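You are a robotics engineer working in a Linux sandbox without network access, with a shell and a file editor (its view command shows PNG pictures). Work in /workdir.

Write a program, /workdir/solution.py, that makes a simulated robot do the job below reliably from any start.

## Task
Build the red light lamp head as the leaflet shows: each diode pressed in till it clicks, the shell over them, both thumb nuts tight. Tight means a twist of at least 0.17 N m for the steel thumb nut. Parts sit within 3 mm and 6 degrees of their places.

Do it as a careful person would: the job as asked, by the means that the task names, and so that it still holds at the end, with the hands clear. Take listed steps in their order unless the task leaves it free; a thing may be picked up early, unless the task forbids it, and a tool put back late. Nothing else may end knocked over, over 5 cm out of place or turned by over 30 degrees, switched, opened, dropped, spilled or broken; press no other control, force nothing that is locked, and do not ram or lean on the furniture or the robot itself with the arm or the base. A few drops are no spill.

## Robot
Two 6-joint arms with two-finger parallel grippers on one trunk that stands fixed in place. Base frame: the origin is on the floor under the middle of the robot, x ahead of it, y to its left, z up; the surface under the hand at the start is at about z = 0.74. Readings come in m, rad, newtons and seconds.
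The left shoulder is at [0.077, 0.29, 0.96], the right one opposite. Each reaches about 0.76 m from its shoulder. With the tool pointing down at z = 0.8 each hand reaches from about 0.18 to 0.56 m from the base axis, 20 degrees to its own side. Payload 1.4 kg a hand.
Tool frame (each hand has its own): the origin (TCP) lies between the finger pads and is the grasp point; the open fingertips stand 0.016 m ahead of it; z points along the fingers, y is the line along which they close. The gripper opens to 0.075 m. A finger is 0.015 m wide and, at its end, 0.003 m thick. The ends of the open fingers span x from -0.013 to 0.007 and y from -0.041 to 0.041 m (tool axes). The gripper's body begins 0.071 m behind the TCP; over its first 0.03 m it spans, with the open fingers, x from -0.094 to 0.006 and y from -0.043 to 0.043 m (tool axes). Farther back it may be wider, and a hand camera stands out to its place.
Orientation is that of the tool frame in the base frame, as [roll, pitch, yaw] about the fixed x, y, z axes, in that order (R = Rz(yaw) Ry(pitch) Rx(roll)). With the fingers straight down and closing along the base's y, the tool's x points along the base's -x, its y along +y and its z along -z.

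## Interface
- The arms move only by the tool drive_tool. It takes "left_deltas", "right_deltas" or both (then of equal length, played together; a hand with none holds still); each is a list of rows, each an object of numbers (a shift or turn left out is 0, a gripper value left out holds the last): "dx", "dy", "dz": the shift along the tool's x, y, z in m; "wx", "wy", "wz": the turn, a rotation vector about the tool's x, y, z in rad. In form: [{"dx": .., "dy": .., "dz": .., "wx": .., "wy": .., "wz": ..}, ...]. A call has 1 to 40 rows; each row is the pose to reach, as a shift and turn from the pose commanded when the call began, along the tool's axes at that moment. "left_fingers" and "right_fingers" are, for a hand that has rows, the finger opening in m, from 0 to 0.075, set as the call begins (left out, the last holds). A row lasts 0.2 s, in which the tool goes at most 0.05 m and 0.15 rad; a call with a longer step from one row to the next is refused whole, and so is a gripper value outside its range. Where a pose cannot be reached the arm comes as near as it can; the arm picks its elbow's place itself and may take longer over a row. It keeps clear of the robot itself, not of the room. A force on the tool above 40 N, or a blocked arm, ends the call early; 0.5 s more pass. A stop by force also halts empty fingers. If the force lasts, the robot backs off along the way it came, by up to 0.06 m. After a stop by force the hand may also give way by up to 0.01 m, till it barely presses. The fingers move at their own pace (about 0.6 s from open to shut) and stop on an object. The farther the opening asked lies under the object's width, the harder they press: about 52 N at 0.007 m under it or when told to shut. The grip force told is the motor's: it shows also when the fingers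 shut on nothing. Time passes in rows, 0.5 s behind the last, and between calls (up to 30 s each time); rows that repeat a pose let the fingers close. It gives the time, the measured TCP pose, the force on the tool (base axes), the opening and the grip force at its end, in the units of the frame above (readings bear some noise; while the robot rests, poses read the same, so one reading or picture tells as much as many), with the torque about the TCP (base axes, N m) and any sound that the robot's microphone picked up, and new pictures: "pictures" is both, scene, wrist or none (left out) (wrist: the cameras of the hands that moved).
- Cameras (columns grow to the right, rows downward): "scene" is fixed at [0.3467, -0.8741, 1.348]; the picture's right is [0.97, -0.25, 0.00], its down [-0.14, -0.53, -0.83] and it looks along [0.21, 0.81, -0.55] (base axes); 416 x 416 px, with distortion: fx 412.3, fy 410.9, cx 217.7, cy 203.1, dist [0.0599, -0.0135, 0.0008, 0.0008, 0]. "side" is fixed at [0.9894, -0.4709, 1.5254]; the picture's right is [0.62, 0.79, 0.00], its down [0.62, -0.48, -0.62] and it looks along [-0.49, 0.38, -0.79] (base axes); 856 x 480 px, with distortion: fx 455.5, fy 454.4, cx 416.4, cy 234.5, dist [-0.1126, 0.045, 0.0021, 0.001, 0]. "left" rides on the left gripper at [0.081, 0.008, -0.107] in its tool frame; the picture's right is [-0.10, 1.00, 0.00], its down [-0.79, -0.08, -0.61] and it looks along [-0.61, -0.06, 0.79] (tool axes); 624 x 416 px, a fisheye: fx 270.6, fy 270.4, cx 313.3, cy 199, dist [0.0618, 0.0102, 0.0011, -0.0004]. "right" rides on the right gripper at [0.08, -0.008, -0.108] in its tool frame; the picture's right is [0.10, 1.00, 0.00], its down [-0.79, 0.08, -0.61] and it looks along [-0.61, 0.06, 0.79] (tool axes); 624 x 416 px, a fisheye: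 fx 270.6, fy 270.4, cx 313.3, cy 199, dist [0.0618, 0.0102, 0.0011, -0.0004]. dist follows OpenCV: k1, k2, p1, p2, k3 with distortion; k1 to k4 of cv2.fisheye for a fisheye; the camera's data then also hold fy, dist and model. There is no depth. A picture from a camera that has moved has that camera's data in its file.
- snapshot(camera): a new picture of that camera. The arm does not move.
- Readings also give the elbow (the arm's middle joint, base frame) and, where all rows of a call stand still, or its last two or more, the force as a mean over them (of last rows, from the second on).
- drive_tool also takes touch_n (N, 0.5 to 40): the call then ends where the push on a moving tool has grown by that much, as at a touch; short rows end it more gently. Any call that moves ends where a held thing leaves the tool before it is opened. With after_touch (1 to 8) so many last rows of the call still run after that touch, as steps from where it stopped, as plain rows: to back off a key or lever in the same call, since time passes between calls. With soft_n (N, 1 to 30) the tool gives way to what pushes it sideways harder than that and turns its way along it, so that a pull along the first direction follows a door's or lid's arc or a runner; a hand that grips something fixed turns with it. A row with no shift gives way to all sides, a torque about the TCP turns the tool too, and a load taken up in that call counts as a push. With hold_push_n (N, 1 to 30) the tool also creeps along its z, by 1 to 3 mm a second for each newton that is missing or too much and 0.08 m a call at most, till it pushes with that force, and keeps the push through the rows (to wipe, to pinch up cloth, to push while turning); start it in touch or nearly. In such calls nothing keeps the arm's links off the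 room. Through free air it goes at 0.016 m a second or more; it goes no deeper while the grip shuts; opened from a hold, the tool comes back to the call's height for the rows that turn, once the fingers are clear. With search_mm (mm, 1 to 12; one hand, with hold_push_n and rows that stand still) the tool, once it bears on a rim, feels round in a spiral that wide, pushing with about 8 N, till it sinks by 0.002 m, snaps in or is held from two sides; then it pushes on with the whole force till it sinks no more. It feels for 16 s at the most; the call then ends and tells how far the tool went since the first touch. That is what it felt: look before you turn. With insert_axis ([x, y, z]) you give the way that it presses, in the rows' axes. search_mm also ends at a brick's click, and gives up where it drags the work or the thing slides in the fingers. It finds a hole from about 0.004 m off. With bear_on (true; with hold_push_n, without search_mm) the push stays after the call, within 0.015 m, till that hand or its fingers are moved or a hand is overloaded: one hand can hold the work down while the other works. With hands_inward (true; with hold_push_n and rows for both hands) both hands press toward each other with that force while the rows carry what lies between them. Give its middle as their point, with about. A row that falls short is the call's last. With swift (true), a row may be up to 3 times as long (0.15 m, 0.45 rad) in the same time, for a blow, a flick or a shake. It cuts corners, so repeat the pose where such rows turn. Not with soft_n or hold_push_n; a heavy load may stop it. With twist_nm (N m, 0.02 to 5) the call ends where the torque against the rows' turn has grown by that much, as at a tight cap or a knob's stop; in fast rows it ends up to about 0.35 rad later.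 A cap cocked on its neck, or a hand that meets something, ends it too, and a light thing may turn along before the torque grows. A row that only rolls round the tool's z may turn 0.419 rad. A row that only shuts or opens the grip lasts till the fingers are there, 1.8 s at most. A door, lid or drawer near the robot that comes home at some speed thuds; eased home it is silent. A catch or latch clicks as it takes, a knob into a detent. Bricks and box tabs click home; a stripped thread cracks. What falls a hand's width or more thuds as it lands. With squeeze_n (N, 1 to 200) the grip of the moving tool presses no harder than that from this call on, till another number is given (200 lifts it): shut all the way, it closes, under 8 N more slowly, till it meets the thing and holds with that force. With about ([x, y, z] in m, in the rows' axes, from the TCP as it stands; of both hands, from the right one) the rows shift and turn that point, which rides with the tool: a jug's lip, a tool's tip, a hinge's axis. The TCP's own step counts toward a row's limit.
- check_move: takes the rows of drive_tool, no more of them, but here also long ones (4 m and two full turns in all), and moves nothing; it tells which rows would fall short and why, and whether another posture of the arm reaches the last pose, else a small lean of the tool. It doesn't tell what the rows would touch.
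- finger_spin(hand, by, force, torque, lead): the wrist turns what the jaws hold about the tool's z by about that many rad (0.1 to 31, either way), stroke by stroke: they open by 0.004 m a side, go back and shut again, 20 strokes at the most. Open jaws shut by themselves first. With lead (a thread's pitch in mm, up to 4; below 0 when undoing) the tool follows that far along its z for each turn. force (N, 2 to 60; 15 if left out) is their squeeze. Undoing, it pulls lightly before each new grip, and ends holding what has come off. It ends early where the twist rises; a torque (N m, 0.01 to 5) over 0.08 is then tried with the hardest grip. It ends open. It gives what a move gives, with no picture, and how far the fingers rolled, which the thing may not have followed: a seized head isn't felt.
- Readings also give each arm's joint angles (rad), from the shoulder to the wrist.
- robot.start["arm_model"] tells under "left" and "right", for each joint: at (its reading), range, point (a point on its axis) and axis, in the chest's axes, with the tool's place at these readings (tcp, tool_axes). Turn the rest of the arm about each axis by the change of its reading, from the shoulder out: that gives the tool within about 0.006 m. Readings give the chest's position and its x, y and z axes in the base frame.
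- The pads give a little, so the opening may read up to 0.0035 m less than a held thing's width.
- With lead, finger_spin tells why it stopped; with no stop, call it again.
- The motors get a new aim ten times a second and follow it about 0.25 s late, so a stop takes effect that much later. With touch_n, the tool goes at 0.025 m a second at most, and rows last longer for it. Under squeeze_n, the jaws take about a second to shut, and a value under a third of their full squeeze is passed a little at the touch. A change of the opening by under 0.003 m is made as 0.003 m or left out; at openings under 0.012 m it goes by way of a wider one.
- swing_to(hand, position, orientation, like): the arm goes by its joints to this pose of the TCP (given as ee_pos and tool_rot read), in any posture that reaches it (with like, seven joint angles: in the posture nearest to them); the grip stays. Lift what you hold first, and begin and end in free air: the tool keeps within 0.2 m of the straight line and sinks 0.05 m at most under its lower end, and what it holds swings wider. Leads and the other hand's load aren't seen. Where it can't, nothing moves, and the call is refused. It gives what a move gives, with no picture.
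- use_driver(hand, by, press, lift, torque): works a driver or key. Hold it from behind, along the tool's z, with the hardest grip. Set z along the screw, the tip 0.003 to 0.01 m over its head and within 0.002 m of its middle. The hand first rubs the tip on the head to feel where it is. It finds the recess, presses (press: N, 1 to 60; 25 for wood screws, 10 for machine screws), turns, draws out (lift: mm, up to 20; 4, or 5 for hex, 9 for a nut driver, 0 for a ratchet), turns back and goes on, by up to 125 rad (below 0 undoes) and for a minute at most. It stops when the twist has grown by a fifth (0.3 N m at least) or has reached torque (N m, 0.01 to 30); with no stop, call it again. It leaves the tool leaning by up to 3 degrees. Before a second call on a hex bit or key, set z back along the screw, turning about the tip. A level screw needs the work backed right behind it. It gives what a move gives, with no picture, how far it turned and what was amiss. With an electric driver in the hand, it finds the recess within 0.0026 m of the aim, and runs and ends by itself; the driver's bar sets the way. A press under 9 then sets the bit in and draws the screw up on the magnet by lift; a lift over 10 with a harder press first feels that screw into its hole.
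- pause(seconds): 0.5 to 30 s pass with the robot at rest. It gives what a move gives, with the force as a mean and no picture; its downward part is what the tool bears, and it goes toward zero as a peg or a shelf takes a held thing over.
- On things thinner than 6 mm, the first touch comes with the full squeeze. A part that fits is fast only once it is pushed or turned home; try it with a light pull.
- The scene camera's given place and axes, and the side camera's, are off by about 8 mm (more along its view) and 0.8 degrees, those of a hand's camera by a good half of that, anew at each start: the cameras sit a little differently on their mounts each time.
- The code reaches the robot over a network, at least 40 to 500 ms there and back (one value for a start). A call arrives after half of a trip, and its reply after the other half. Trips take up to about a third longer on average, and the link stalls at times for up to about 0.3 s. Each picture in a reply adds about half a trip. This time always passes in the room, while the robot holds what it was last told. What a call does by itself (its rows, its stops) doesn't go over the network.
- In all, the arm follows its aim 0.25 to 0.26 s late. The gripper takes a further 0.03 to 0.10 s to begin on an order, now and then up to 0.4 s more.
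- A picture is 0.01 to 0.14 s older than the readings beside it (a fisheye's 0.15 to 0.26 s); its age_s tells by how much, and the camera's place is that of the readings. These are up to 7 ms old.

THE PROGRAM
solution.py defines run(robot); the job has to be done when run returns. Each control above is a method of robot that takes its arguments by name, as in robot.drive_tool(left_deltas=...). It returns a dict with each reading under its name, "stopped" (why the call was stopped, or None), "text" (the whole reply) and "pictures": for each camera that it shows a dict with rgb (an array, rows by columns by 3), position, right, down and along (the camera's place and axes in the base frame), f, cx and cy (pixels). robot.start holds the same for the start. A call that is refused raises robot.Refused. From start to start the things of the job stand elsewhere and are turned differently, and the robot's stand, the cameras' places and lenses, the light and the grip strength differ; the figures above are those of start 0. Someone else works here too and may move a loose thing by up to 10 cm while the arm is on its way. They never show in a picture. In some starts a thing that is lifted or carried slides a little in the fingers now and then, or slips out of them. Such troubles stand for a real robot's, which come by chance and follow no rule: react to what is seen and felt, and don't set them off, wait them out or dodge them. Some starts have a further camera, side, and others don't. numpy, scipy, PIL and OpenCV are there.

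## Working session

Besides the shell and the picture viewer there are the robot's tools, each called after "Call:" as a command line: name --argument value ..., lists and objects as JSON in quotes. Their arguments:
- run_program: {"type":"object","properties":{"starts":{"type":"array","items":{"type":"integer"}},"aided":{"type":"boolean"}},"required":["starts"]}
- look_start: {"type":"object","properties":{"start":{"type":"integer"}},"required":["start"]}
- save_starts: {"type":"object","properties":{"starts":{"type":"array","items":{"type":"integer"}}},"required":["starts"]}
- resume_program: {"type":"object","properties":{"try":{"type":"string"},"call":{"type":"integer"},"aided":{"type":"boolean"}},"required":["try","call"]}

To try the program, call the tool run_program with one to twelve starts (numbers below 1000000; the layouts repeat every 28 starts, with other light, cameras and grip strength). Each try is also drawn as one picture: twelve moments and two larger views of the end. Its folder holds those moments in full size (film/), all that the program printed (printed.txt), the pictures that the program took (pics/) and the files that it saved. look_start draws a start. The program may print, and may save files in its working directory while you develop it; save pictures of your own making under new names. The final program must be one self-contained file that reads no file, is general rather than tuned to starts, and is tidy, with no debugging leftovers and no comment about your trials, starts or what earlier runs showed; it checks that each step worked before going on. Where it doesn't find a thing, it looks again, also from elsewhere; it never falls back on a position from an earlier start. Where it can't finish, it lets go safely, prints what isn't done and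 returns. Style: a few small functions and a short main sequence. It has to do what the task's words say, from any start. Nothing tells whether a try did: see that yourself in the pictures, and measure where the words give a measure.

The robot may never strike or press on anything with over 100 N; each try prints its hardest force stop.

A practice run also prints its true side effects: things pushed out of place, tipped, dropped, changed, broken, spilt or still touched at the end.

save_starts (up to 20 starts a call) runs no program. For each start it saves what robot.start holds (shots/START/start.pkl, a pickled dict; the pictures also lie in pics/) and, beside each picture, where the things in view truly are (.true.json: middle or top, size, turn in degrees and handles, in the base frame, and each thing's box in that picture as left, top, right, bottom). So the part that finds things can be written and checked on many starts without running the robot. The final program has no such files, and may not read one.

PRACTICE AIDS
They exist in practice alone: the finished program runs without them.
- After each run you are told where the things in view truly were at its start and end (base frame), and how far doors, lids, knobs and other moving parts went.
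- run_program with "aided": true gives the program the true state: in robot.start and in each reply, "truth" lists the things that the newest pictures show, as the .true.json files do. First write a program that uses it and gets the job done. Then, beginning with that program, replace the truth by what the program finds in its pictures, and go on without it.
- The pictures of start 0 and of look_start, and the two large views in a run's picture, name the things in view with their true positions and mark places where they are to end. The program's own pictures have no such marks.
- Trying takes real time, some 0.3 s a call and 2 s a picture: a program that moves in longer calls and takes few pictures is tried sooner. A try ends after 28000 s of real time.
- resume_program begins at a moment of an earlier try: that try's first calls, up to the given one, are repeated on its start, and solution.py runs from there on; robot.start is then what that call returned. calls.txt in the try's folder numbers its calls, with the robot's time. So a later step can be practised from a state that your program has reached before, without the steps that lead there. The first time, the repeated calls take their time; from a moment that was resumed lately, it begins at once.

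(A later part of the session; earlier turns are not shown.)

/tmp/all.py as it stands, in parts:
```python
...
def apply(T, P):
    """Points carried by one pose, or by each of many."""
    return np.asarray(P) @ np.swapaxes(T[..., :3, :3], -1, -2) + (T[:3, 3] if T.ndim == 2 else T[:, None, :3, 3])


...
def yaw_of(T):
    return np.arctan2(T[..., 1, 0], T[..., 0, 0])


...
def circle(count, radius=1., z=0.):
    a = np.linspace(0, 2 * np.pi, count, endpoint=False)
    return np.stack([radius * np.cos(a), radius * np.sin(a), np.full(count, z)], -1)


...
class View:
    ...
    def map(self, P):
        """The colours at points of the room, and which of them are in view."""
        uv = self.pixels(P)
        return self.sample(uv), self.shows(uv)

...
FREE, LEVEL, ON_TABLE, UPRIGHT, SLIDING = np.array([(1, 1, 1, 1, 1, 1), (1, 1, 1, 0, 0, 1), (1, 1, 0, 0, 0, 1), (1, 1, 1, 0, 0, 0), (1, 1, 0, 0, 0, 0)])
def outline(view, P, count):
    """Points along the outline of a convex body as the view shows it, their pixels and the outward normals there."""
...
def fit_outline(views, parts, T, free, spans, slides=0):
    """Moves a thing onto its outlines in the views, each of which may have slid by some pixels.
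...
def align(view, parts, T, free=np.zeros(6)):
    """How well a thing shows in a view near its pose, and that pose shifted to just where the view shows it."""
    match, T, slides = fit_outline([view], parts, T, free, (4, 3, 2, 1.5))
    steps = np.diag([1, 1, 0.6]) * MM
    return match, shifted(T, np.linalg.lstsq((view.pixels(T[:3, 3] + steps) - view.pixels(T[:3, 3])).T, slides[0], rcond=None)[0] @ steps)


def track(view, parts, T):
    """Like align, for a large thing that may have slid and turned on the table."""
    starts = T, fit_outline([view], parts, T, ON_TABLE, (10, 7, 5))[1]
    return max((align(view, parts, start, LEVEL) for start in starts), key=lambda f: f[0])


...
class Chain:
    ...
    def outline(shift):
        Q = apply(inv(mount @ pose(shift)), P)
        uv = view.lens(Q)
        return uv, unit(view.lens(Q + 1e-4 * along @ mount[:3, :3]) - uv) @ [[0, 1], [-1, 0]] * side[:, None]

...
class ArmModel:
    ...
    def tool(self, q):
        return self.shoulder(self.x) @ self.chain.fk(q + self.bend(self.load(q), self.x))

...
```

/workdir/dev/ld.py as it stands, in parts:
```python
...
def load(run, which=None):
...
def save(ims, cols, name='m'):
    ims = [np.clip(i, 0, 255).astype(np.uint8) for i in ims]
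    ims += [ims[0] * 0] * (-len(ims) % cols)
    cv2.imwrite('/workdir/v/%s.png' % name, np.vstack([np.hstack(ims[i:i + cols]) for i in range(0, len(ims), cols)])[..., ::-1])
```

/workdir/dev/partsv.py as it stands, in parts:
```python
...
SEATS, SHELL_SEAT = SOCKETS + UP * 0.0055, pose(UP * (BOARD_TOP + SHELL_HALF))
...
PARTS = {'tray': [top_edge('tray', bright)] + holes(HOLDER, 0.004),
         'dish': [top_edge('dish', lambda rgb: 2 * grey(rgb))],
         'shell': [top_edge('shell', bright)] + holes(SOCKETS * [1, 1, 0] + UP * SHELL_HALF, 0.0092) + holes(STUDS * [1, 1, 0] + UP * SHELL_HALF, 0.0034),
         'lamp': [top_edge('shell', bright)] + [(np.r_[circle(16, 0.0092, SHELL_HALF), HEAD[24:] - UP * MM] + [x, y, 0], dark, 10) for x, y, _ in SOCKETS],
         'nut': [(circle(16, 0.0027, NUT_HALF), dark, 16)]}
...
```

```bash
cd /workdir/dev && cat diodev.py diodes.py shell.py xlog.py x6.py ld.py b.sh sm.sh
```

```text
from fit import *

# ---------------------------------------------------------------- diodes in pictures

# A diode's frame lies in the middle of its length, with z from the pin to the lens.
HEAD = np.concatenate([circle(24, r * MM, z * MM) for z, r in ((-5.4, 7.85), (8.2, 7.85), (10.2, 6.7), (11.8, 4.3), (12.5, 1))])
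BALL = np.concatenate([circle(16, np.cos(a), np.sin(a)) for a in np.linspace(-1.4, 1.4, 9)]) * 0.009
HEAD_MIDDLE, HALF_LENGTH, RADIUS = 0.003, 0.0125, 0.008
SHADES = {'red': lambda rgb: (rgb[..., 0] - 1.6 * rgb[..., 1]) / 1.5, 'black': lambda rgb: -(rgb[..., 0] + rgb[..., 1]) / 2}


def diode_pose(head, axis):
    """The pose of a diode with the middle of its head at a point."""
    x = unit(np.cross(axis, [0.01, 0.02, 1]))
    return pose(head - axis * HEAD_MIDDLE, np.stack([x, np.cross(axis, x), axis], -1))


def head_parts(colour):
    return [(HEAD, SHADES[colour], 40)]


def pin_evidence(views, T):
    """Above zero where gold shows at the pin's place, below where the pin should be in plain view and is not."""
    pin = apply(T, np.r_[circle(6, 1.5 * MM, -8 * MM), circle(6, 1.2 * MM, -10.5 * MM)])
    votes = []
    for view in views:
        rgb, seen = view.map(pin)
        gold = np.clip(((rgb[:, 1] - rgb[:, 2]) / (rgb.sum(1) + 30) - 0.12) * 20, -0.5, 1)
        sight = unit(view.eye - T[:3, 3]) @ T[:3, 2]
        votes.append(np.mean(gold * seen) * (sight < 0.6))
    return np.mean(votes)


def diode_starts(head, uneven):
    """The ways in which a diode may rest, with what is free in each."""
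    starts = [(diode_pose(head, UP), UPRIGHT), (diode_pose(head, -UP), UPRIGHT)]
    if not uneven:
        return starts + [(diode_pose(np.r_[head[:2], TABLE + RADIUS], axis), LEVEL) for axis in circle(12)]
    return starts + [(diode_pose(head, axis), FREE) for axis in np.r_[circle(12), circle(8, 0.6, 0.8), circle(8, 0.8, -0.6)]]


def fit_diode(views, head, colour, uneven):
    """How well the diode whose head is near a point matches the views, and its pose."""
    def fitted(T, free, spans, slides):
        match, T, slides = fit_outline(views, head_parts(colour), T, free, spans, slides)
        return match + 0.2 * pin_evidence(views, T) + 0.03 * (free is UPRIGHT), T, free, slides

    _, ball, slides = fit_outline(views, [(BALL, SHADES[colour], 40)], pose(head), UPRIGHT, (6, 5, 4))
    rough = sorted((fitted(T, free, (3, 2), slides) for T, free in diode_starts(ball[:3, 3], uneven)), key=lambda f: -f[0])
    match, T = max((fitted(T, free, (2, 1.5, 1.5, 1), slides) for _, T, free, slides in rough[:5]), key=lambda f: f[0])[:2]
    return match, diode_pose(apply(T, UP * HEAD_MIDDLE), UP if T[2, 2] > np.cos(rad(12)) else T[:3, 2])


def disc(radius):
    return cv2.getStructuringElement(cv2.MORPH_ELLIPSE, (2 * radius + 1,) * 2)


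def peaks(score, least, apart):
    """Indices of the highest places of a map, best first, none within some cells of a better one."""
    score, found = score.copy(), []
    while score.max() > least and len(found) < 40:
        found.append(np.unravel_index(score.argmax(), score.shape))
        cv2.circle(score, tuple(map(int, found[-1][::-1])), apart, 0, -1)
    return found


def can_rest(P, things):
    """Whether the head of a diode at rest can be at these points: low over the table, or on the sink's board."""
    sink = of_kind(things, 'sink')[0]
    on_board = (abs(apply(inv(sink.T), P)[..., :2]) < BOARD_HALF + 0.003).all(-1)
    return abs(P[..., 2] - TABLE - 0.016 - 0.024 * on_board) < 0.016


def spot_diodes(views, around, reach, things):
    """The places and colours of the dark or red lumps of a diode's size that the views show."""
    scores, reds, planes = [], [], [plane(on_table(*around), z, reach, 2 * MM) for z in (0.008, 0.013, 0.018, 0.022, 0.036, 0.042)]
    for P in planes:
        lumps, red, count = 0, 0, 0
        for view in views:
            rgb, seen = view.map(P)
            redness = np.clip((rgb[..., 0] - 1.8 * rgb[..., 1]) / 40, 0, 1)
            dark = cv2.medianBlur(0.5 * redness - np.log(rgb[..., 1] + 10), 3)
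            lump = cv2.morphologyEx(dark, cv2.MORPH_OPEN, disc(2)) - cv2.morphologyEx(np.where(seen, dark, -5), cv2.MORPH_OPEN, disc(7))
            weight = cv2.erode(seen.astype(np.float32), disc(3)) * np.clip((0.4 - norm(P - view.eye)) / 0.1, 0, 1) * (unit(view.eye - P)[..., 2] > 0.45)
            lumps, red, count = lumps + np.clip(lump, 0, 1) * weight, red + redness * weight, count + weight
        scores.append(cv2.GaussianBlur(lumps / (count + 0.2), (0, 0), 1.5) * can_rest(P, things))
        reds.append(cv2.GaussianBlur(red / (count + 0.01), (0, 0), 1.5))
    level = np.argmax(scores, 0)
    spots = [(planes[level[k]][k], 'red' if reds[level[k]][k] > 0.3 else 'black') for k in peaks(np.max(scores, 0), 0.33, 7)]
    others = of_kind(things, 'sink', 'shell', 'nut')
    return [(p, colour) for p, colour in spots if 0.18 < p[0] < LEAFLET_X and all(t.distance(p[None]) > 0.005 for t in others)]


def find_diodes(views, around, reach, things):
    """The loose diodes that the views show within reach of a place."""
    found, rests = [], of_kind(things, 'tray', 'dish', 'sink')
    for p, colour in spot_diodes(views, around, reach, things):
        showing = [view for view in views if view.map(p + circle(4, 0.008))[1].all() and norm(view.eye - p) < 0.4]
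        if showing:
            found.append((*fit_diode(showing, p, colour, any(t.distance(p[None]) < 0.02 for t in rests)), colour, len(showing)))
    diodes = []
    for match, T, colour, count in sorted(found, key=lambda f: -f[0] - 0.1 * min(f[3], 3)):
        head = apply(T, UP * HEAD_MIDDLE)
        apart = all(t.distance(head[None]) > 0.004 for t in diodes + of_kind(things, 'sink'))
        if match > (0.47 if count > 1 else 0.6) and can_rest(head, things) and apart:
            diodes.append(Thing('diode', T, colour, match))
    return diodes
from small import *

# ---------------------------------------------------------------- step 3: the diodes

# The leaflet's pattern: the sockets of each colour, in the order in which they are filled.
PATTERN = {'red': (0, 3, 4, 7), 'black': (1, 2, 5, 6)}


def work_heading(arm, sink, socket):
    """The heading in which the upright hand best reaches a socket between the seated diodes."""
    turns = rad(np.arange(0, 360, 15))
    poses = pose(apply(sink.T, SEATS[socket]) + UP * 0.015, facing(yaw_of(sink.T) + turns))
    cost = 0.5 * abs(np.cos(turns)) + 4 * np.maximum(0.6 - arm.model.room(poses), 0)
    k = arm.choose(poses, cost, lambda k: arm.rate(poses[k], BODY, 0.02) + arm.rate(poses[k], finger_points(0.024), 0.003, of_kind(arm.things, 'diode')))
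    if k is None:
        raise Stuck('the hand cannot reach a socket where the heat sink stands')
    return yaw_of(sink.T) + turns[k]


def press_home(arm, sink, socket, colour):
    """Presses with the shut fingertips on a diode that has not clicked, if it shows in its socket; tells whether it is home."""
    views, clicks = arm.survey(apply(sink.T, SEATS[socket]) + circle(5, 0.012), 2, 0.15), arm.clicks
    search_sink(views[-1], sink, 0.12)
    seat = apply(sink.T, SEATS[socket])
    match, T = fit_diode(views, seat + UP * HEAD_MIDDLE, colour, True)
    say('   no click: match %.2f' % match, (T[:3, 3] - seat) * 1e3, T[:3, 2] * 57, truth_of('sink', 'diode', seat))  #dbg
    if match < 0.45 or norm(T[:2, 3] - seat[:2]) > 0.004 or T[2, 2] < 0.9:
        return False
    arm.grip(0)
    for _ in range(3):
        home = hover(arm, sink, SEATS[socket] + UP * HALF_LENGTH, work_heading(arm, sink, socket))
        if home is None:
            refind_sink(arm, sink)
            arm.grip(0)
            continue
        arm.push(30)
        above = arm.T[2, 3] - home[2, 3]
        say('   poked', (arm.T - home)[:3, 3] * 1e3, 'F', arm.force)  #dbg
        arm.push(1.5)
        arm.rise(0.03)
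        if arm.clicks > clicks or above < 0:
            return True
    raise Stuck('a %s diode did not click' % colour)


def press_in(arm, sink, socket):
    """Presses the upright diode in the hand into a socket; tells whether it went in."""
    colour, clicks = arm.held.colour, arm.clicks
    home = hover(arm, sink, SEATS[socket], work_heading(arm, sink, socket))
    if home is None:
        return False
    arm.push(28, search_mm=4)
    say('   pressed', (arm.T - home)[:3, 3] * 1e3, 'F', arm.force)  #dbg
    on_rim = arm.T[2, 3] - home[2, 3] > 0.004
    if arm.clicks == clicks:
        arm.push(30)
        say('   pressed again', (arm.T - home)[:3, 3] * 1e3, 'F', arm.force)  #dbg
    arm.push(1.5)
    if arm.clicks == clicks and on_rim:
        arm.rise(0.03)
        return False
    let_go(arm, 0.024)
    return arm.clicks > clicks or press_home(arm, sink, socket, colour)


def fit_diodes(left, right, sink):
    for colour, sockets in PATTERN.items():
        for socket in sockets:
            TAG[0] = 'd%d' % socket  #dbg
            fit_part(left, right, sink, 'diode', colour, lambda arm: press_in(arm, sink, socket))
            sink.add_diode(socket, colour)
            say('DONE', socket, 'real %.0f' % (time.time() - T0))  #dbg
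from diodes import *

# ---------------------------------------------------------------- step 4: the shell

def seat_poses(sink, grasp):
    """The hand's poses at which the shell, held by this grasp, is home either way round."""
    return sink.T @ SHELL_SEAT @ pose(R=turn([0, np.pi])) @ inv(grasp)


def take_shell(arm, sink):
    """Looks closely at the loose shell and takes it across its width; tells whether it came along."""
    for shell in of_kind(arm.things, 'shell'):
        match, T = fit_shell(arm.survey(apply(shell.T, shell.corners(4)), 2, 0.2), shell.T)
        say('   shell %.2f' % match, T[:3, 3] * 1e3, T[:3, 2] * 57, np.degrees(yaw_of(T)))  #dbg
        shell.T = pose(T[:3, 3], turn(yaw_of(T))) if T[2, 2] > np.cos(rad(3)) else T
        grasps, awkward = long_grasps(SHELL_HALF, (0.006, 0.008, 0.01))
        grasps, awkward = np.r_[grasps, grasps], np.r_[awkward, awkward + 1] + 100 * np.tile(grasps[:, 2, 3], 2)
        openings, poses = np.repeat([0.072, 0.064], len(grasps) // 2), shell.T @ inv(grasps)
        further = lambda k: [arm.rate(poses[[i]], hand_points(openings[i]), 0.003, [shell])[0]
                             + arm.rate(seat_poses(sink, grasps[i]), BODY, 0.02).min() for i in k]
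        k = arm.choose(poses, awkward, further) if match > 0.45 else None

        def sighted(view):
            match, T = track(view, PARTS['shell'], shell.T)
            say('   shell last look %.2f' % match)  #dbg
            return T if match > 0.45 else None

        if k is not None:
            say('   plan', grasps[k][:3, 3] * 1e3, 'tilt %.0f' % np.degrees(np.arcsin(-poses[k][2, 0])), openings[k], arm.cost)  #dbg
            shell.grasp, shell.width = grasps[k], 2 * BOARD_HALF[1]
            return take(arm, shell, openings[k], 30, sighted)
    return False


def aim_shell(arm, sink):
    """Holds the shell beside the sink and sees both in one picture; gives the hand's pose for putting it home, or None."""
    shell, homes = arm.held, seat_poses(sink, arm.held.grasp)
    way, side = (a.astype(int) for a in grid((0, 1), (-1, 1)))
    poses = shifted(homes[way], UP * 0.04 + np.outer(side, sink.T[:3, 1]) * 0.09)
    points = np.r_[BODY, apply(shell.grasp, shell.corners(4))]
    k = arm.choose(poses, 0 * way, lambda k: arm.rate(poses[k], points, 0.015) + arm.rate(homes[way[k]], BODY, 0.02))
    if k is None:
        return None
    arm.travel(poses[k])
    view = arm.look()
    match, T = fit_shell([view], arm.T @ shell.grasp)
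    say('   in hand %.2f' % match, untwist(inv(arm.T @ shell.grasp) @ T) * [1e3, 1e3, 1e3, 57, 57, 57])  #dbg
    shell.grasp = inv(arm.T) @ T if match > 0.45 else shell.grasp
    view.free *= cv2.fillPoly(np.ones_like(view.free), [outline(view, apply(T, shell.corners(4) * 1.05), 80)[1].astype(np.int32)], 0)
    S = search_sink(view, sink, 0.12)
    say('   sink beside %.2f' % sink.match)  #dbg
    return None if S is None else shifted(seat_poses(sink, shell.grasp)[way[k]], S[:3, 3] - sink.at)


def lower_shell(arm, home):
    """Feels the held shell onto the studs and over the diodes, and lets go if it went all the way."""
    arm.move(shifted(home, UP * 0.04), pace=0.01)
    arm.move(shifted(home, UP * 0.031), pace=0.004)
    arm.settle(shifted(home, UP * 0.031), 0.0005)
    check_shell(arm)  #dbg
    down = (-UP @ arm.T[:3, :3]).tolist()
    for _ in range(2):
        if holds(arm) and arm.T[2, 3] - home[2, 3] > 0.003:
            arm.push(10, search_mm=4, insert_axis=down)
            say('   lowered', (arm.T - home)[:3, 3] * 1e3, arm.force)  #dbg
    if holds(arm) and arm.T[2, 3] - home[2, 3] < 0.003:
        arm.push(1.5)
        let_go(arm, 0.07)
        return True
    arm.rise(home[2, 3] + 0.045 - arm.T[2, 3])
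    return False


def shell_is_home(arm, sink):
    """Whether the shell shows level on the board, with the diodes in its holes."""
    seat = sink.T @ SHELL_SEAT
    match, T = fit_shell(arm.survey(apply(seat, SOCKETS * [1.5, 1.5, 0]), 2, 0.17), seat, 'lamp')
    say('   home? %.2f' % match, untwist(inv(seat) @ T) * [1e3, 1e3, 1e3, 57, 57, 57])  #dbg
    return match > 0.5 and abs(T[2, 3] - seat[2, 3]) < 0.003 and T[2, 2] > np.cos(rad(2.5))


def lay_shell_down(arm):
    places, cost = free_places(arm.things, BOARD_HALF + [0, 0.014])
    poses = shifted(places, UP * SHELL_HALF) @ inv(arm.held.grasp)
    k = arm.choose(poses, cost, lambda k: arm.rate(poses[k], hand_points(OPEN), 0.003))
    if k is None:
        raise Stuck('no free place was found for the shell')
    set_down(arm, poses[k])


def fit_the_shell(left, right, sink):
    TAG[0] = 'shell'  #dbg
    for attempt in range(6):
        if attempt:
            survey(left, sink)
        draw_sink_near(left, right, sink)
        for _ in range(4 * take_shell(right, sink)):
            home = aim_shell(right, sink)
            if home is None or not holds(right) or lower_shell(right, home) or not holds(right):
                break
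        if holds(right):
            lay_shell_down(right)
        elif not of_kind(right.things, 'shell') and shell_is_home(right, sink):
            sink.add_shell()
            say('DONE shell', 'real %.0f' % (time.time() - T0))  #dbg
            return
    raise Stuck('the shell could not be put over the diodes')
import pickle, time
np.set_printoptions(precision=1, suppress=True, linewidth=200)
LOG, VIEWS, TAG, T0 = [], [], [''], time.time()


def say(*a):
    print(*a, file=open('notes.txt', 'a'))


def trace(arm, r):
    LOG.append(dict(side=arm.side, tag=TAG[0], aim=getattr(arm, 'aim', None), T=arm.T, q=arm.q, force=arm.force, opening=arm.opening, clock=r['clock'], moment=arm.moment))
    extra = [l for l in r['text'].split('\n') if not l.startswith(('left_', 'right_', 'chest', 'clock', 'taken')) and 'joints allow' not in l]
    extra = [l for l in extra if 'as much as was asked' not in l and not l.startswith('stops so far')]
    if extra: say('   [t=%.1f %s]' % (r['clock'], TAG[0]), [l.split('; the commanded')[0] for l in extra])


def trace_view(view, r, arm):
    view.truth, view.tag, view.n, view.tool, view.q, view.side, view.opening = r.get('truth'), TAG[0], len(VIEWS), arm.T, arm.q, arm.side, arm.opening
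    view.clock, view.mount = LOG[-1]['clock'], arm.model.mount()
    view.image = cv2.imencode('.png', view.rgb.astype(np.uint8))[1]
    kept = View.__new__(View)
    kept.__dict__.update(view.__dict__, rgb=None, free=None)
    VIEWS.append(kept)


def dump(**kw):
    V = [v.__dict__ for v in VIEWS]
    pickle.dump((LOG, V, kw), open('log.pkl', 'wb'))


def nearest_truth(view, name, p):
    ts = [t for t in (view.truth or []) if t['name'].endswith(name)]
    return min(ts, key=lambda t: norm(np.array(t['centre']) - p)) if ts else None


def check(view, d):
    t = nearest_truth(view, d.kind, d.at)
    say('%s t=%.0f v%d %s' % (TAG[0], view.clock, view.n, d.colour), d.at * 1e3, 'tilt %.0f az %.0f m %.2f tries %d' % (np.degrees(np.arccos(d.T[2, 2])), np.degrees(np.arctan2(d.T[1, 2], d.T[0, 2])), getattr(d, 'match', 0), d.tries), t and ('true', ((d.at - t['centre']) * 1e3).round(1).tolist(), t['tilt']) or '')


def check_hover(arm, sink, point, goal):
    out = ['   hover miss', untwist(inv(goal) @ arm.T) * [1e3, 1e3, 1e3, 57, 57, 57]]
    if VIEWS[-1].truth:
        v = arm.look(); t, s = nearest_truth(v, arm.held.kind, arm.T[:3, 3]), nearest_truth(v, 'sink', sink.at)
        if t and s: out += ['true offset', (t['centre'] - apply(nearer_twin(on_table(*s['centre'][:2], rad(s['yaw'])), sink.T), point)) * 1e3, t['tilt']]
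    say(*out)


def truth_of(a, b, p):
    return [(t['centre'], t['yaw'], t['tilt']) for t in (nearest_truth(VIEWS[-1], a, p), nearest_truth(VIEWS[-1], b, p)) if t]


def check_shell(arm):
    if VIEWS[-1].truth:
        arm.look(); say('   over', truth_of('sink', 'shell', arm.T[:3, 3]))


KEPT = {}


def keep(left, right, sink, name):
    KEPT[name] = dict(clock=max(left.reply['clock'], right.reply['clock']), sink=sink.T.tolist(), filled=list(sink.filled), covered=sink.covered,
                      things=[(t.kind, t.T.tolist(), t.colour) for t in left.things if t is not sink],
                      arms=[dict(x=a.model.x.tolist(), aim=a.aim.tolist(), q=a.q.tolist(), parked=a.parked) for a in (left, right)])
from nuts import *

def truth_nut(view, p):
    return nearest_truth(view, 'nut', p)

def run(robot):
    global align
    np.random.seed(int(abs(robot.start['left_ft_force'][0]) * 100))
    sink = Sink(); things = [sink]
    left, right = Arm(robot, 'left', things), Arm(robot, 'right', things)
    left.other, right.other = right, left
    POSES = []
    try:
        prepare(robot, left, right, sink)
        TAG[0] = 'x'
        arm = fetch(right, sink, 'nut', 'steel'); nut = arm.held; stage(arm)
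        real = align
        align = lambda view, parts, T, *a: (1, T)
        nut.T = pose(nut.at, rot([np.pi, 0, 0]))
        for step in range(3):
            TAG[0] = 'x%d' % step
            n = len(VIEWS)
            for _ in range(2): arm.survey(nut.at + circle(5, 0.012), 3, 0.15)
            arm.survey(nut.at + circle(8, 0.1), 4, 0.25)
            POSES.append((n, len(VIEWS), nut.T.copy())); say(step, nut.T[:3, 3] * 1e3, nut.T[:3, 2] * 100, truth_nut(VIEWS[-5], nut.at))
            if step == 2: break
            nut.tries = 0
            holder = pick(arm, nut)
            if not holder: break
            stage(holder)
        align = real
        TAG[0] = 'y'
        things.remove(nut); things.append(Thing('diode', nut.T, 'none'))
        arm = fetch(right, sink, 'nut', 'steel')
        arm.travel(pose([0.38, -0.24 if sink.at[1] > -0.12 else 0.1, 0.8], facing(np.random.uniform(-1, 1), np.random.uniform(0.3, 0.8)) @ rot([np.random.uniform(-.5, .5), 0, 0])))
        let_go(arm, 0.05)
        v = arm.look_at(arm.T[:3, 3] * [1, 1, 0] + circle(8, .05, TABLE), (), 0.25)
        ts = [t for t in v.truth if 'nut' in t['name'] and norm(np.array(t['centre']) - nut.at) > 0.02]
        say('dropped', ts)
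        if ts:
            TAG[0] = 'y1'
            for _ in range(2): arm.survey(np.array(ts[0]['centre']) + circle(5, 0.012), 3, 0.15)
        TAG[0] = 'y2'
        survey(right, sink)
    except Stuck as e:
        print(e)
    finally:
        dump(S=sink.T, models=(left.model.x, right.model.x), poses=POSES, things=[(t.kind, t.T, t.colour) for t in things])
import pickle, sys, glob, time
from room import *
np.set_printoptions(precision=1, suppress=True, linewidth=200)
def load(run, which=None):
    LOG, V, kw = pickle.load(open('/workdir/runs/%s/log.pkl' % run, 'rb'))
    views = []
    for d in V:
        v = View.__new__(View); v.__dict__.update(d)
        if not which or which(v):
            v.rgb = (cv2.imdecode(v.image, 1) if v.rgb is None else v.rgb).astype(np.float32)
            v.free = np.ones(v.rgb.shape[:2], np.float32)
            v.hide(apply(inv(inv(v.tool) @ v.T if not hasattr(v, 'mount') else v.mount), P) for P in hand_outlines(v.opening))
            views.append(v)
    return LOG, views, kw
def runs(prefix):
    return sorted((p.split('/')[-2] for p in glob.glob('/workdir/runs/%s*/log.pkl' % prefix)), key=lambda r: (r[:3], int(r.split('start')[1])))
def save(ims, cols, name='m'):
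    ims = [np.clip(i, 0, 255).astype(np.uint8) for i in ims]
    ims += [ims[0] * 0] * (-len(ims) % cols)
    cv2.imwrite('/workdir/v/%s.png' % name, np.vstack([np.hstack(ims[i:i + cols]) for i in range(0, len(ims), cols)])[..., ::-1])
cd /workdir/dev; ./mk.sh geom.py cam.py sinkv.py room.py fit.py diodev.py partsv.py model.py arm.py calib.py handle.py small.py diodes.py shell.py nuts.py $EXTRA $([ -z "$FINAL" ] && echo xlog.py) ${1:-main.py}
#!/bin/bash
# summary of a run
cd /workdir/runs
for d in $1_start*; do echo "=== $d: $(cat $d/printed.txt | head -5 | cut -c1-300)"; grep -n -i "LOST\|no plan\|not found\|not there\|no click\|no sink\|no lamp\|bad grip\|tight way\|not seen\|crack\|thud\|by force\|blocked\|poked\|leant\|nudged\|limit\|left the tool\|reach\|DONE shell\|DONE nut\|^survey" $d/notes.txt | sed 's/\(survey t=[0-9]*\).*/\1/' | cut -c1-${2:-110} | tr -s ' ' | tr '\n' '|'; echo; done
```

```bash
cd /workdir/dev && cat geom.py cam.py a37.py a28.py; sed -n 145,185p ../runs/036_start37/notes.txt
```

```text
"""Builds the red light lamp head: diodes into the heat sink, the shell over them, both thumb nuts tight."""
import cv2
import numpy as np
from scipy.spatial.transform import Rotation

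rad = np.radians
UP, MM, TABLE = np.array([0., 0., 1.]), 0.001, 0.74


class Stuck(Exception):
    """The job cannot go on."""


# ---------------------------------------------------------------- poses and fitting

def norm(v):
    return np.linalg.norm(v, axis=-1)


def unit(v):
    return np.asarray(v) / (norm(v)[..., None] + 1e-12)


def rot(v):
    v = np.asarray(v, float)
    return cv2.Rodrigues(v)[0] if v.ndim == 1 else Rotation.from_rotvec(v).as_matrix()


def pose(p=(0, 0, 0), R=np.eye(3)):
    T = np.zeros(np.broadcast_shapes(np.shape(p)[:-1], R.shape[:-2]) + (4, 4))
    T[..., :3, :3], T[..., :3, 3], T[..., 3, 3] = R, p, 1
    return T


def inv(T):
    return np.linalg.inv(T)


def apply(T, P):
    """Points carried by one pose, or by each of many."""
    return np.asarray(P) @ np.swapaxes(T[..., :3, :3], -1, -2) + (T[:3, 3] if T.ndim == 2 else T[:, None, :3, 3])


def shifted(T, v):
    return pose(T[..., :3, 3] + v, T[..., :3, :3])


def twist(x):
    return pose(x[:3], rot(x[3:6]))


def untwist(T):
    return np.r_[T[:3, 3], Rotation.from_matrix(T[:3, :3]).as_rotvec()]


def turn(angle):
    return rot(np.multiply.outer(angle, UP))


def facing(heading, tilt=0.):
    """Tool axes with the camera behind the fingers along the heading; a tilt swings the fingers ahead."""
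    return turn(heading) @ rot(np.multiply.outer(tilt, [0, -1, 0])) @ np.diag([-1., 1, -1])


def on_table(x, y, yaw=0.):
    return pose(np.stack([x, y, np.full_like(x, TABLE, float)], -1), turn(yaw))


def yaw_of(T):
    return np.arctan2(T[..., 1, 0], T[..., 0, 0])


def grid(*values):
    """All combinations of the values, as one flat array for each."""
    return [a.ravel() for a in np.meshgrid(*values, indexing='ij')]


def circle(count, radius=1., z=0.):
    a = np.linspace(0, 2 * np.pi, count, endpoint=False)
    return np.stack([radius * np.cos(a), radius * np.sin(a), np.full(count, z)], -1)


def peak(values):
    """Index of the largest value along the last axis, refined between samples."""
    k = np.clip(values.argmax(-1), 1, values.shape[-1] - 2)
    a, b, c = (np.take_along_axis(values, (k + d)[..., None], -1)[..., 0] for d in (-1, 0, 1))
    return k + np.clip(0.5 * (a - c) / np.minimum(a - 2 * b + c, -1e-9), -1, 1)


def gauss_newton(miss, x, steps, soft):
    """Least squares from x; misses beyond soft count less. Gives the solution, the misses and their slopes."""
    x = np.array(x, float)
    for _ in range(steps):
        r = miss(x)
        w = 1 / np.sqrt(1 + (r / soft) ** 2)
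        J = np.stack([(miss(x + 1e-5 * e) - r) / 1e-5 for e in np.eye(len(x))], -1) * w[:, None]
        x -= np.linalg.lstsq(J, r * w, rcond=None)[0]
    return x, miss(x), J
from geom import *

# ---------------------------------------------------------------- pictures

class View:
    """A picture with its lens, the camera's pose T, and the pixels that the robot's own hand leaves free."""

    def __init__(self, pic):
        self.rgb = np.asarray(pic['rgb'], np.float32)
        self.free = np.ones(self.rgb.shape[:2], np.float32)
        self.f, self.c = np.array([pic['f'], pic['fy']]), np.array([pic['cx'], pic['cy']])
        self.dist, self.fisheye = np.asarray(pic['dist'], float), pic['model'] == 'fisheye'
        axes = np.array([pic['right'], pic['down'], pic['along']]).T
        self.T = pose(pic['position'], Rotation.from_matrix(axes).as_matrix())

    @property
    def eye(self):
        return self.T[:3, 3]

    def lens(self, P):
        """Pixels of points given in the camera's frame."""
        k = self.dist
        if self.fisheye:
            r = norm(P[..., :2]) + 1e-12
            t = np.arctan2(r, P[..., 2])
            s = t * t
            xy = P[..., :2] * (t * (1 + s * (k[0] + s * (k[1] + s * (k[2] + s * k[3])))) / r)[..., None]
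        else:
            x, y = np.moveaxis(np.clip(P[..., :2] / np.maximum(P[..., 2:], 1e-3), -1.5, 1.5), -1, 0)
            s = x * x + y * y
            g = 1 + s * (k[0] + s * (k[1] + s * k[4])) + 2 * k[2] * y + 2 * k[3] * x
            xy = np.stack([x * g + k[3] * s, y * g + k[2] * s], -1)
        return xy * self.f + self.c

    def pixels(self, P):
        return self.lens((P - self.eye) @ self.T[:3, :3])

    def sample(self, uv, image=None):
        """Values of the picture, or of an image of its size, at these pixels."""
        image = self.rgb if image is None else image
        flat = np.asarray(uv, np.float32).reshape(-1, uv.shape[-2], 2)
        return cv2.remap(image, flat, None, cv2.INTER_LINEAR).reshape(uv.shape[:-1] + image.shape[2:])

    def shows(self, uv):
        return self.sample(uv, self.free) > 0.99

    def map(self, P):
        """The colours at points of the room, and which of them are in view."""
        uv = self.pixels(P)
        return self.sample(uv), self.shows(uv)

    def hide(self, outlines):
        """Marks the dark corners, and what lies within outlines given in the camera's frame, as not in view."""
        self.free = cv2.circle(self.free * 0, tuple(map(int, self.c)), 290, 1, -1)
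        for P in outlines:
            P = np.concatenate([np.linspace(a, b, 8) for a, b in zip(P, np.roll(P, -1, 0))])
            cv2.fillPoly(self.free, [self.lens(P).round().astype(np.int32)], 0)
        self.free = cv2.erode(self.free, np.ones((7, 7)))


def plane(frame, z, half, step):
    """A grid of points at the height z of a frame."""
    X, Y = np.meshgrid(*(np.arange(-round(h / step), round(h / step) + 1) * step for h in half))
    return apply(frame, np.stack([X, Y, np.full_like(X, z)], -1))


def mean_map(views, P, feature):
    """A feature of the pictures at a grid of points, as the mean over the views that show each."""
    maps = [view.map(P) for view in views]
    return (sum(feature(rgb) * seen for rgb, seen in maps) / (sum(seen for _, seen in maps) + 0.01)).astype(np.float32)


def find_rectangle(views, feature, half, z, around, reach):
    """How well and where a rectangle at the height z shows as a patch of a feature, within reach of a place."""
    step, margin, best = 4 * MM, 0.02, (-np.inf, 0, 0, 0)
    P = plane(on_table(*around), z, np.add(reach, 0.12), step)
    image, within = mean_map(views, P, feature), (abs(P[..., :2] - around) <= reach).all(-1)
    for yaw in rad(np.arange(-90, 90, 3)):
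        beyond = (abs(plane(pose(R=turn(-yaw)), 0, [norm(half + margin)] * 2, step)[..., :2]) - half).max(-1)
        inner, outer = beyond < 0, abs(beyond - margin / 2) < margin / 2
        score = cv2.filter2D(image, -1, inner / inner.sum() - 0.7 * outer / outer.sum(), borderType=cv2.BORDER_CONSTANT) * within
        best = max(best, (score.max(), *P.reshape(-1, 3)[score.argmax(), :2], yaw))
    return best[0], on_table(*best[1:])


def nearer_twin(T, like):
    """Of a pose and the same turned half round, the one that lies more like another."""
    return T if T[:3, 0] @ like[:3, 0] > 0 else T @ pose(R=turn(np.pi))
from ld import *
from partsv import *
import builtins; builtins.say=lambda *a:0
P=np.array([.400,-.204,.7523])
LOG,V,kw=load('036_start56',lambda v:1120<v.clock and norm(v.eye-P)<.24)
V=[v for v in V if v.map(P+circle(4,.016))[1].all()]
print(len(V))
pickle.dump(V,open('/tmp/rim.pkl','wb'))
def parts(zn=-2.5,rc=8): return [(np.r_[circle(24,.0123,.007),circle(24,.0123,zn*MM),circle(24,rc*MM,-.007)],lambda d:norm(d)*.8,40),(circle(16,.0027,.007),dark,8),(circle(16,.0027,-.007),dark,8)]
best=max((fit_outline(V,parts(),diode_pose(P+a*.003,a),FREE,(5,3,2,1.5)) for a in circle(12)),key=lambda f:f[0])
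print(best[0],best[1][:3,3]*1e3,best[1][:3,2]*100)
T=best[1]; ims=[]
for v,sl in zip(V[:18],best[2]):
    u=v.pixels(T[None,:3,3])[0]+sl; r=.02*v.f[0]/norm(v.eye-P); S=140
    M=np.array([[S/r,0,S-u[0]*S/r],[0,S/r,S-u[1]*S/r]]); im=np.clip(1.3*cv2.warpAffine(v.rgb,M,(2*S,2*S),flags=cv2.INTER_CUBIC),0,255).astype(np.uint8)
    for C,c in ((circle(40,.0123,.007),(0,255,0)),(circle(40,.0123,-.0025),(0,255,255)),(circle(40,.008,-.007),(0,0,255))):
        for p in ((v.pixels(apply(T,C))+sl)@M[:,:2].T+M[:,2]).astype(int): cv2.circle(im,tuple(map(int,p)),1,c,-1)
    ims.append(im)
save(ims,6)
# offline planning over the layouts: how stretched are the best grasps?
import builtins; builtins.say=lambda *a:0; builtins.trace=lambda *a:0
import pickle, json, glob, sys
from nuts import *
np.set_printoptions(precision=0, suppress=True, linewidth=200)
class R: start=pickle.load(open('/workdir/shots/0/start.pkl','rb'))
def truth(s):
    tr={}
    for f in glob.glob('/workdir/shots/%d/pics/*.true.json'%s):
        j=json.load(open(f)); j=j if isinstance(j,list) else j['things']
        for t in j: tr[t['name'],tuple(t['centre'])]=t
    return list(tr.values())
def world(s):
    tr=truth(s); get=lambda n:[t for t in tr if t['name'].endswith(n)]
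    sink=Sink(); t=get('sink')[0]; sink.T=on_table(*t['centre'][:2],rad(t['yaw']))
    t=get('diode tray')[0]; tray=Thing('tray',on_table(*t['centre'][:2],rad(t['yaw']+90)))
    t=get('shell tray')[0]; dish=Thing('dish',on_table(*t['centre'][:2],rad(t['yaw']+90)))
    t=get('lamp shell')[0]; things=[sink,tray,dish,Thing('shell',pose(t['centre'],turn(rad(t['yaw']))))]
    things+=[Thing('nut',pose(t['centre']),'steel') for t in get('nut')]
    for t in get('diode'):
        c=np.array(t['centre']); l=apply(inv(tray.T),c); inside=(abs(l[:2])<[.11,.065]).all(); a=rad(t['tilt'])
        out=np.array([np.sign(l[0]),0,0]) if abs(l[0])-.089>abs(l[1])-.043 else np.array([0,np.sign(l[1]),0])
        h=unit(np.r_[np.random.randn(2),0]) if not inside else (out if t['tilt']<60 or c[2]>.754 else np.cross(out,UP)*np.random.choice([-1,1]))
        ax=h*np.sin(a)+UP*np.cos(a)
        things.append(Thing('diode',diode_pose(c+ax*HEAD_MIDDLE,ax),t['name'].split()[0]))
    return things
if __name__=='__main__':
  np.random.seed(1)
  for s in map(int,sys.argv[1:]):
    things=world(s); sink=things[0]; left,right=Arm(R,'left',things),Arm(R,'right',things); left.other,right.other=right,left
    for a in (left,right): a.model.sightings=[1]
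    grasps,awk=long_grasps(BOARD_TOP,(.013,.018)); arm=nearer_arm(right,sink.at,.03); poses=sink.T@inv(grasps)
    k=arm.choose(poses,awk,lambda k:arm.rate(poses[k],hand_points(OPEN),.005)); el=lambda a,T:np.degrees(a.chain.solve(T)[0][2])
    out=['sink %s %.0f'%(arm.side[0],el(arm,poses[k])) if k is not None else 'sink NONE']
    sink.T=on_table(.3,-.04,rad(60))
    sh=things[3]; grasps,awk=long_grasps(SHELL_HALF,(.006,.008,.01)); poses=sh.T@inv(grasps)
    k=right.choose(poses,awk,lambda k:right.rate(poses[k],hand_points(.072),.003,[sh])); out+=['shell %.0f'%el(right,poses[k]) if k is not None else 'shell NONE']
    things.remove(sh)
    for t in of_kind(things,'diode','nut'):
        arm=nearer_arm(left if t.kind=='diode' else right,t.at,.12); tilt=np.degrees(np.arccos(t.T[2,2]))
        if plan_grasp(arm,t):
            e=el(arm,t.T@inv(t.grasp)); out.append('%s%s%.0f'%(t.kind[0],'!' if e<58 else '',e)+('(%s %s t%.0f c%.1f)'%(arm.side[0],t.at[:2]*1e3,tilt,arm.cost) if e<58 or arm.cost>9 else ''))
        else: out.append('NONE(%s %s t%.0f)'%(arm.side[0],t.at*1e3,tilt))
    print(s,*out,flush=True)
nut0 t=1106 v137 steel [ 300.4 -199.4  747. ] tilt 0 az 0 m 1.00 tries -2 ('true', [-6.6, -1.4, 0.0], 0)
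   plan right lean 0 at [ 0.  0. 12.] w 0.0246 0.014 tilt -0 roll 0 cost 0.7 of 0.8
   take: seen shift [ 0. -0. -0.] miss [-0.  -0.4 -0.3  0.1 -0.1 -0. ] F [ 0.6 -0.2  1. ]
   hover miss [ 0.1 -0.1  0.5 -0.1  0.1 -0.2] true offset [ 2.5  0.8 12.5] 0
   [t=1140.7 nut0] ['the right tool went since the first touch: [-0.0034, -0.0011, -0.0083]', 'stopped in row 7 (right hand): it sank and bears again, or is held from two sides']
   dropped [-2.7 -0.3 -1.4] [0.7 1.7 2.3]
   first turn 3.4 [-3.9  0.5 -2.5] [ 1.9 -3.4  9.8] [ 4. 19.  0.]
   no lamp 0.06
   regrip t=1166 match 0.59 yaw 79.5 [ 266.7 -112.2  808.8] [([0.285, -0.036, 0.767], -100.0, 0), ([0.272, -0.112, 0.792], 142.0, 0)]
   stroke to 6.7 [-1.5  0.5 -1.3] [ 1.6 -2.6  8.6] Mz 0.01
   no lamp 0.17
   regrip t=1197 match 0.55 yaw 79.4 [ 266.4 -112.   808.2] [([0.285, -0.036, 0.767], -100.0, 0), ([0.272, -0.113, 0.792], -49.0, 0)]
   stroke to 10.1 [-1.  -0.3 -0.1] [ 1.7 -1.9  5.7] Mz 0.04
   no lamp 0.18
   regrip t=1228 match 0.58 yaw 79.6 [ 266.3 -111.7  808. ] [([0.286, -0.036, 0.767], -100.0, 0), ([0.272, -0.112, 0.791], 118.0, 0)]
   stroke to 13.4 [-1.1 -0.3 -0.9] [ 1.2 -3.2  9.3] Mz -0.02
   no lamp 0.18
   regrip t=1258 match 0.57 yaw 79.5 [ 266.6 -112.   807.3] [([0.286, -0.036, 0.767], -100.0, 0), ([0.272, -0.112, 0.791], -74.0, 0)]
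   stroke to 16.8 [-0.8 -0.4 -0.8] [ 0.3 -2.8  3. ] Mz 0.04
   regrip t=1281 match 0.48 yaw 80.2 [ 268.7 -117.   811.2] [([0.286, -0.036, 0.767], -100.0, 0), ([0.273, -0.112, 0.791], 95.0, 0)]
   stroke to 20.1 [-2.2  6.6 -1. ] [-2.1  1.5  6.9] Mz 0.01
   no lamp 0.07
   regrip t=1311 match 0.56 yaw 79.6 [ 266.5 -111.7  806.9] [([0.286, -0.036, 0.767], -100.0, 0), ([0.273, -0.112, 0.79], -97.0, 0)]
   stroke to 23.5 [-1.  -0.4 -1.3] [ 1.3 -2.9  6.7] Mz 0.01
   no lamp 0.18
   regrip t=1342 match 0.56 yaw 79.6 [ 266.8 -112.3  806.5] [([0.286, -0.036, 0.767], -100.0, 0), ([0.272, -0.112, 0.79], 70.0, 0)]
   stroke to 26.8 [-1.4  0.3 -0.7] [-0.5 -2.   8.9] Mz 0.04
   no lamp 0.18
   regrip t=1374 match 0.58 yaw 79.5 [ 266.2 -112.1  806. ] [([0.286, -0.036, 0.767], -100.0, 0), ([0.272, -0.112, 0.789], -120.0, 0)]
   stroke to 30.1 [-0.6 -0.1 -0.3] [-1.1 -2.4  4.5] Mz 0.03
   no lamp 0.17
   regrip t=1405 match 0.54 yaw 79.6 [ 266.7 -112.   805.6] [([0.286, -0.036, 0.767], -100.0, 0), ([0.272, -0.112, 0.789], 48.0, 0)]
   stroke to 33.5 [-1.   0.  -0.6] [-0.1 -1.8  6.6] Mz 0.03
   no lamp 0.17
   regrip t=1434 match 0.55 yaw 79.7 [ 266.3 -111.6  805. ] [([0.286, -0.036, 0.767], -100.0, 0), ([0.272, -0.112, 0.788], -145.0, 0)]
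   stroke to 34.0 [ 0.2  0.4 -0.4] [-0.1 -0.5  4.3] Mz -0.01
   no lamp 0.18
   regrip t=1457 match 0.56 yaw 79.5 [ 266.8 -112.2  804.7] [([0.286, -0.036, 0.767], -100.0, 0), ([0.272, -0.112, 0.788], -175.0, 0)]
   step 0.19 turned 34.2 twist -0.06 [-0.1 -0.2 -0.8] [-1.2  1.8 13. ] open 23.0
   step 0.20 turned 34.4 twist -0.02 [-0.2 -0.4 -1.1] [-1.9  1.9 15.8] open 23.0
   step 0.20 turned 34.6 twist -0.03 [-0.2 -0.1 -1.2] [ 0.5  0.9 13.7] open 22.7
```

```bash
cd /workdir/dev && cat > a38.py <<'E'
from ld import *
from partsv import *
import builtins; builtins.say=lambda *a:0
LOG,V,kw=load('036_start37',lambda v:1145<v.clock<1300)
S=kw['S']
parts=[(apply(SHELL_SEAT,p),s,c) for p,s,c in PARTS['lamp']]
ims=[]
for v in V[:12]:
    m,T=track(v,parts,S)
    print(v.n,'%.0f'%v.clock,'%.2f'%m,(T[:3,3]-S[:3,3])*1e3,np.degrees(yaw_of(v.tool)), v.tool[:3,3]*1e3)
    im=v.rgb.astype(np.uint8).copy()
    for p,s,c in parts:
        for TT,col in ((S,(0,255,0)),(T,(255,0,255))):
            for u in outline(v,apply(TT,p),c)[1].astype(int): cv2.circle(im,tuple(map(int,u)),1,col,-1)
    ims.append(im)
save(ims[:6],3)
E
python3 a38.py
```

```text
141 1158 0.11 [-4.7 10.2 -2.4] -61.21434779051652 [ 268.2 -113.1  822.7]
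142 1163 0.10 [-3.6  6.3 -1.9] -77.55409080632168 [321.2 -18.5 841.5]
143 1166 0.10 [-1.9  6.2 -0.6] -63.46379820794081 [ 264.8 -110.8  824.4]
144 1189 0.16 [-6.3 12.2 -2.8] -63.781489106511216 [ 267.8 -113.7  821.7]
145 1193 0.09 [-1.2  5.5  0.5] -49.625956214391394 [276.  -23.4 840.9]
146 1197 0.12 [-6.  11.5 -2.5] -62.98571824124795 [ 266.4 -111.8  822.3]
147 1220 0.12 [-4.5 10.5 -1.9] -63.3875509899789 [ 268.1 -112.4  820.8]
148 1224 0.06 [-1.9  4.1  3.3] -100.09056314576132 [292.  -29.7 831.7]
149 1228 0.09 [-0.6  4.1  4. ] -63.21192398499606 [ 264.6 -111.   822.4]
150 1250 0.10 [-2.3  6.8 -0.1] -63.614730562133715 [ 266.6 -112.2  820.4]
151 1254 0.09 [-1.7  4.  -2. ] -67.72088845791966 [286.8 -15.6 834.4]
152 1258 0.09 [-5.3  9.8  0.8] -62.79821675573574 [ 264.4 -111.2  821.6]
```

View /workdir/v/m.png

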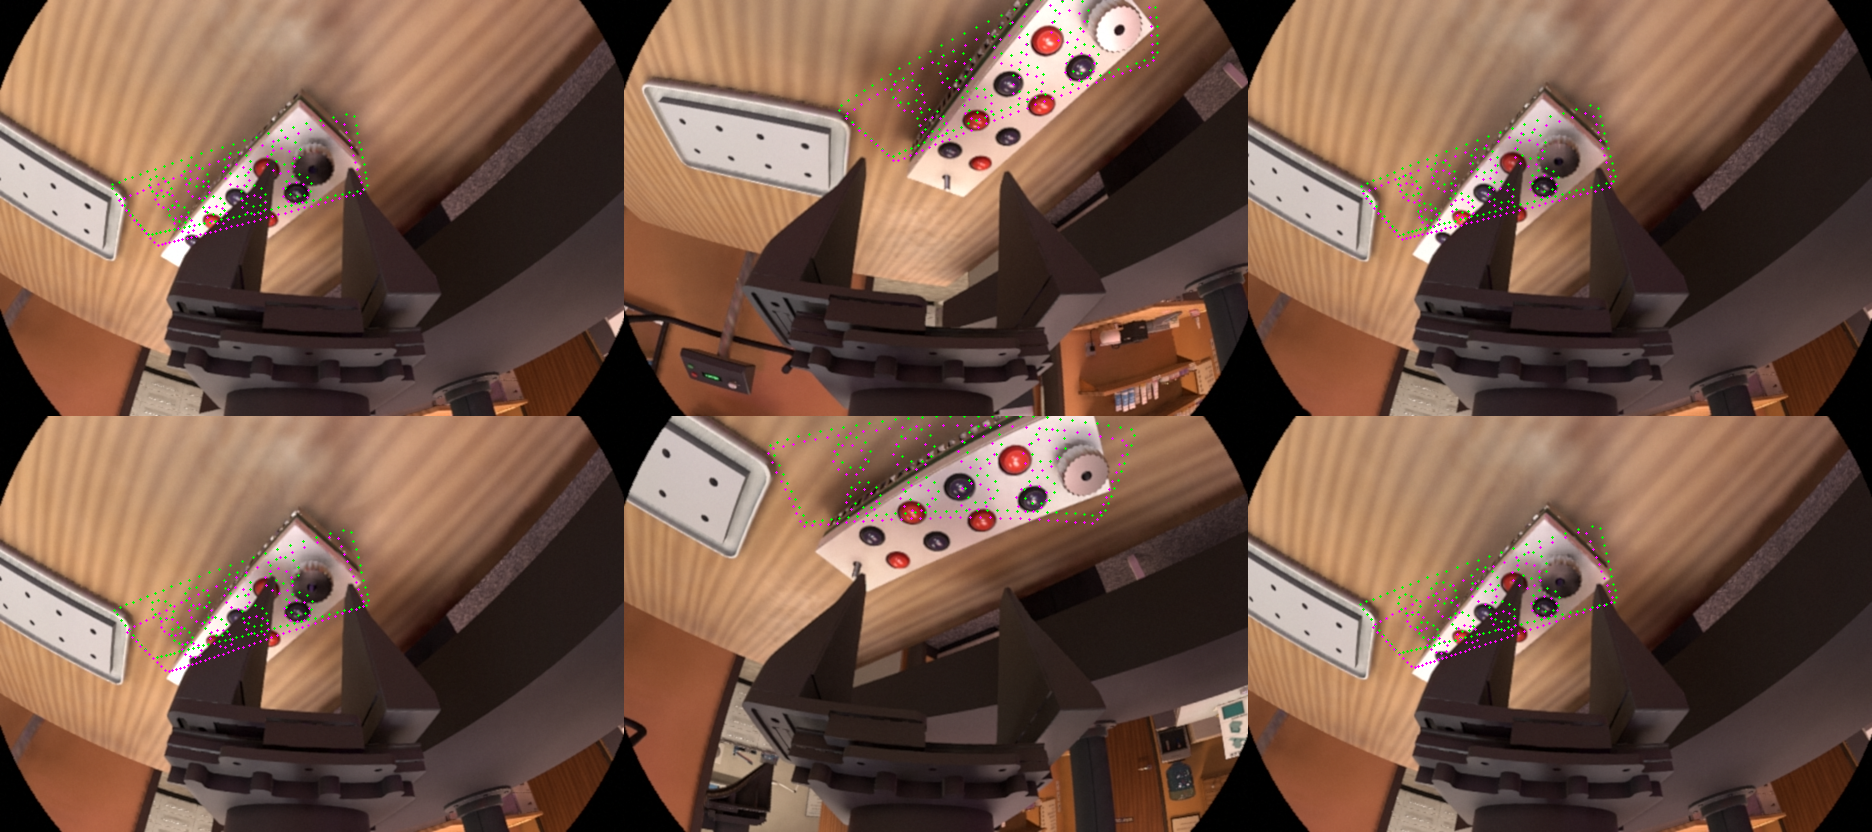

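```bash
cd /workdir/dev && sed -i "s/^S=kw\['S'\]/S=on_table(.2809,-.0355,rad(79.5))/" a38.py && cat >> a38.py <<'E'
for v in V[:12]:
    a=align(v,parts,S,LEVEL); b=fit_outline([v],parts,S,ON_TABLE,(10,7,5))
    print(v.n,'%.2f'%a[0],(a[1][:3,3]-S[:3,3])*1e3,'%.2f'%b[0],(b[1][:3,3]-S[:3,3])*1e3)
E
python3 a38.py
```

```text
141 1158 0.40 [ 0.6 -4.1  4.5] -61.21434779051652 [ 268.2 -113.1  822.7]
142 1163 0.74 [-0.6  0.6 -0.4] -77.55409080632168 [321.2 -18.5 841.5]
143 1166 0.59 [0.  0.  0.3] -63.46379820794081 [ 264.8 -110.8  824.4]
144 1189 0.44 [ 0.7 -4.5  5.2] -63.781489106511216 [ 267.8 -113.7  821.7]
145 1193 0.73 [-0.8  1.4 -0.3] -49.625956214391394 [276.  -23.4 840.9]
146 1197 0.55 [-0.2  0.2  0.1] -62.98571824124795 [ 266.4 -111.8  822.3]
147 1220 0.44 [ 1.4 -4.7  4.6] -63.3875509899789 [ 268.1 -112.4  820.8]
148 1224 0.76 [-1.4  0.8 -0.4] -100.09056314576132 [292.  -29.7 831.7]
149 1228 0.57 [-0.5  0.4  0.3] -63.21192398499606 [ 264.6 -111.   822.4]
150 1250 0.47 [ 0.5 -4.2  4.5] -63.614730562133715 [ 266.6 -112.2  820.4]
151 1254 0.71 [-1.3  1.4 -0.2] -67.72088845791966 [286.8 -15.6 834.4]
152 1258 0.57 [-0.2  0.2  0. ] -62.79821675573574 [ 264.4 -111.2  821.6]
141 0.40 [ 0.6 -4.1  4.5] 0.19 [ 0.2 -4.1  0. ]
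142 0.74 [-0.6  0.6 -0.4] 0.66 [-0.8  0.3  0. ]
143 0.59 [0.  0.  0.3] 0.26 [ 0.4 -1.4  0. ]
144 0.37 [ 0.5 -2.   4.1] 0.15 [-0.7 -1.9  0. ]
145 0.73 [-0.8  1.4 -0.3] 0.67 [-0.9  1.   0. ]
146 0.55 [-0.2  0.2  0.1] 0.18 [-0.4 -3.1  0. ]
147 0.43 [ 1.3 -1.2  3. ] 0.16 [ 0.4 -3.6  0. ]
148 0.76 [-1.4  0.8 -0.4] 0.73 [-1.5  0.6  0. ]
149 0.57 [-0.5  0.4  0.3] 0.20 [-0.2 -2.   0. ]
150 0.44 [ 0.4 -1.   3.4] 0.19 [-0.3 -3.5  0. ]
151 0.71 [-1.3  1.4 -0.2] 0.65 [-1.2  0.9  0. ]
152 0.57 [-0.2  0.2  0. ] 0.21 [ 0.4 -3.   0. ]
```

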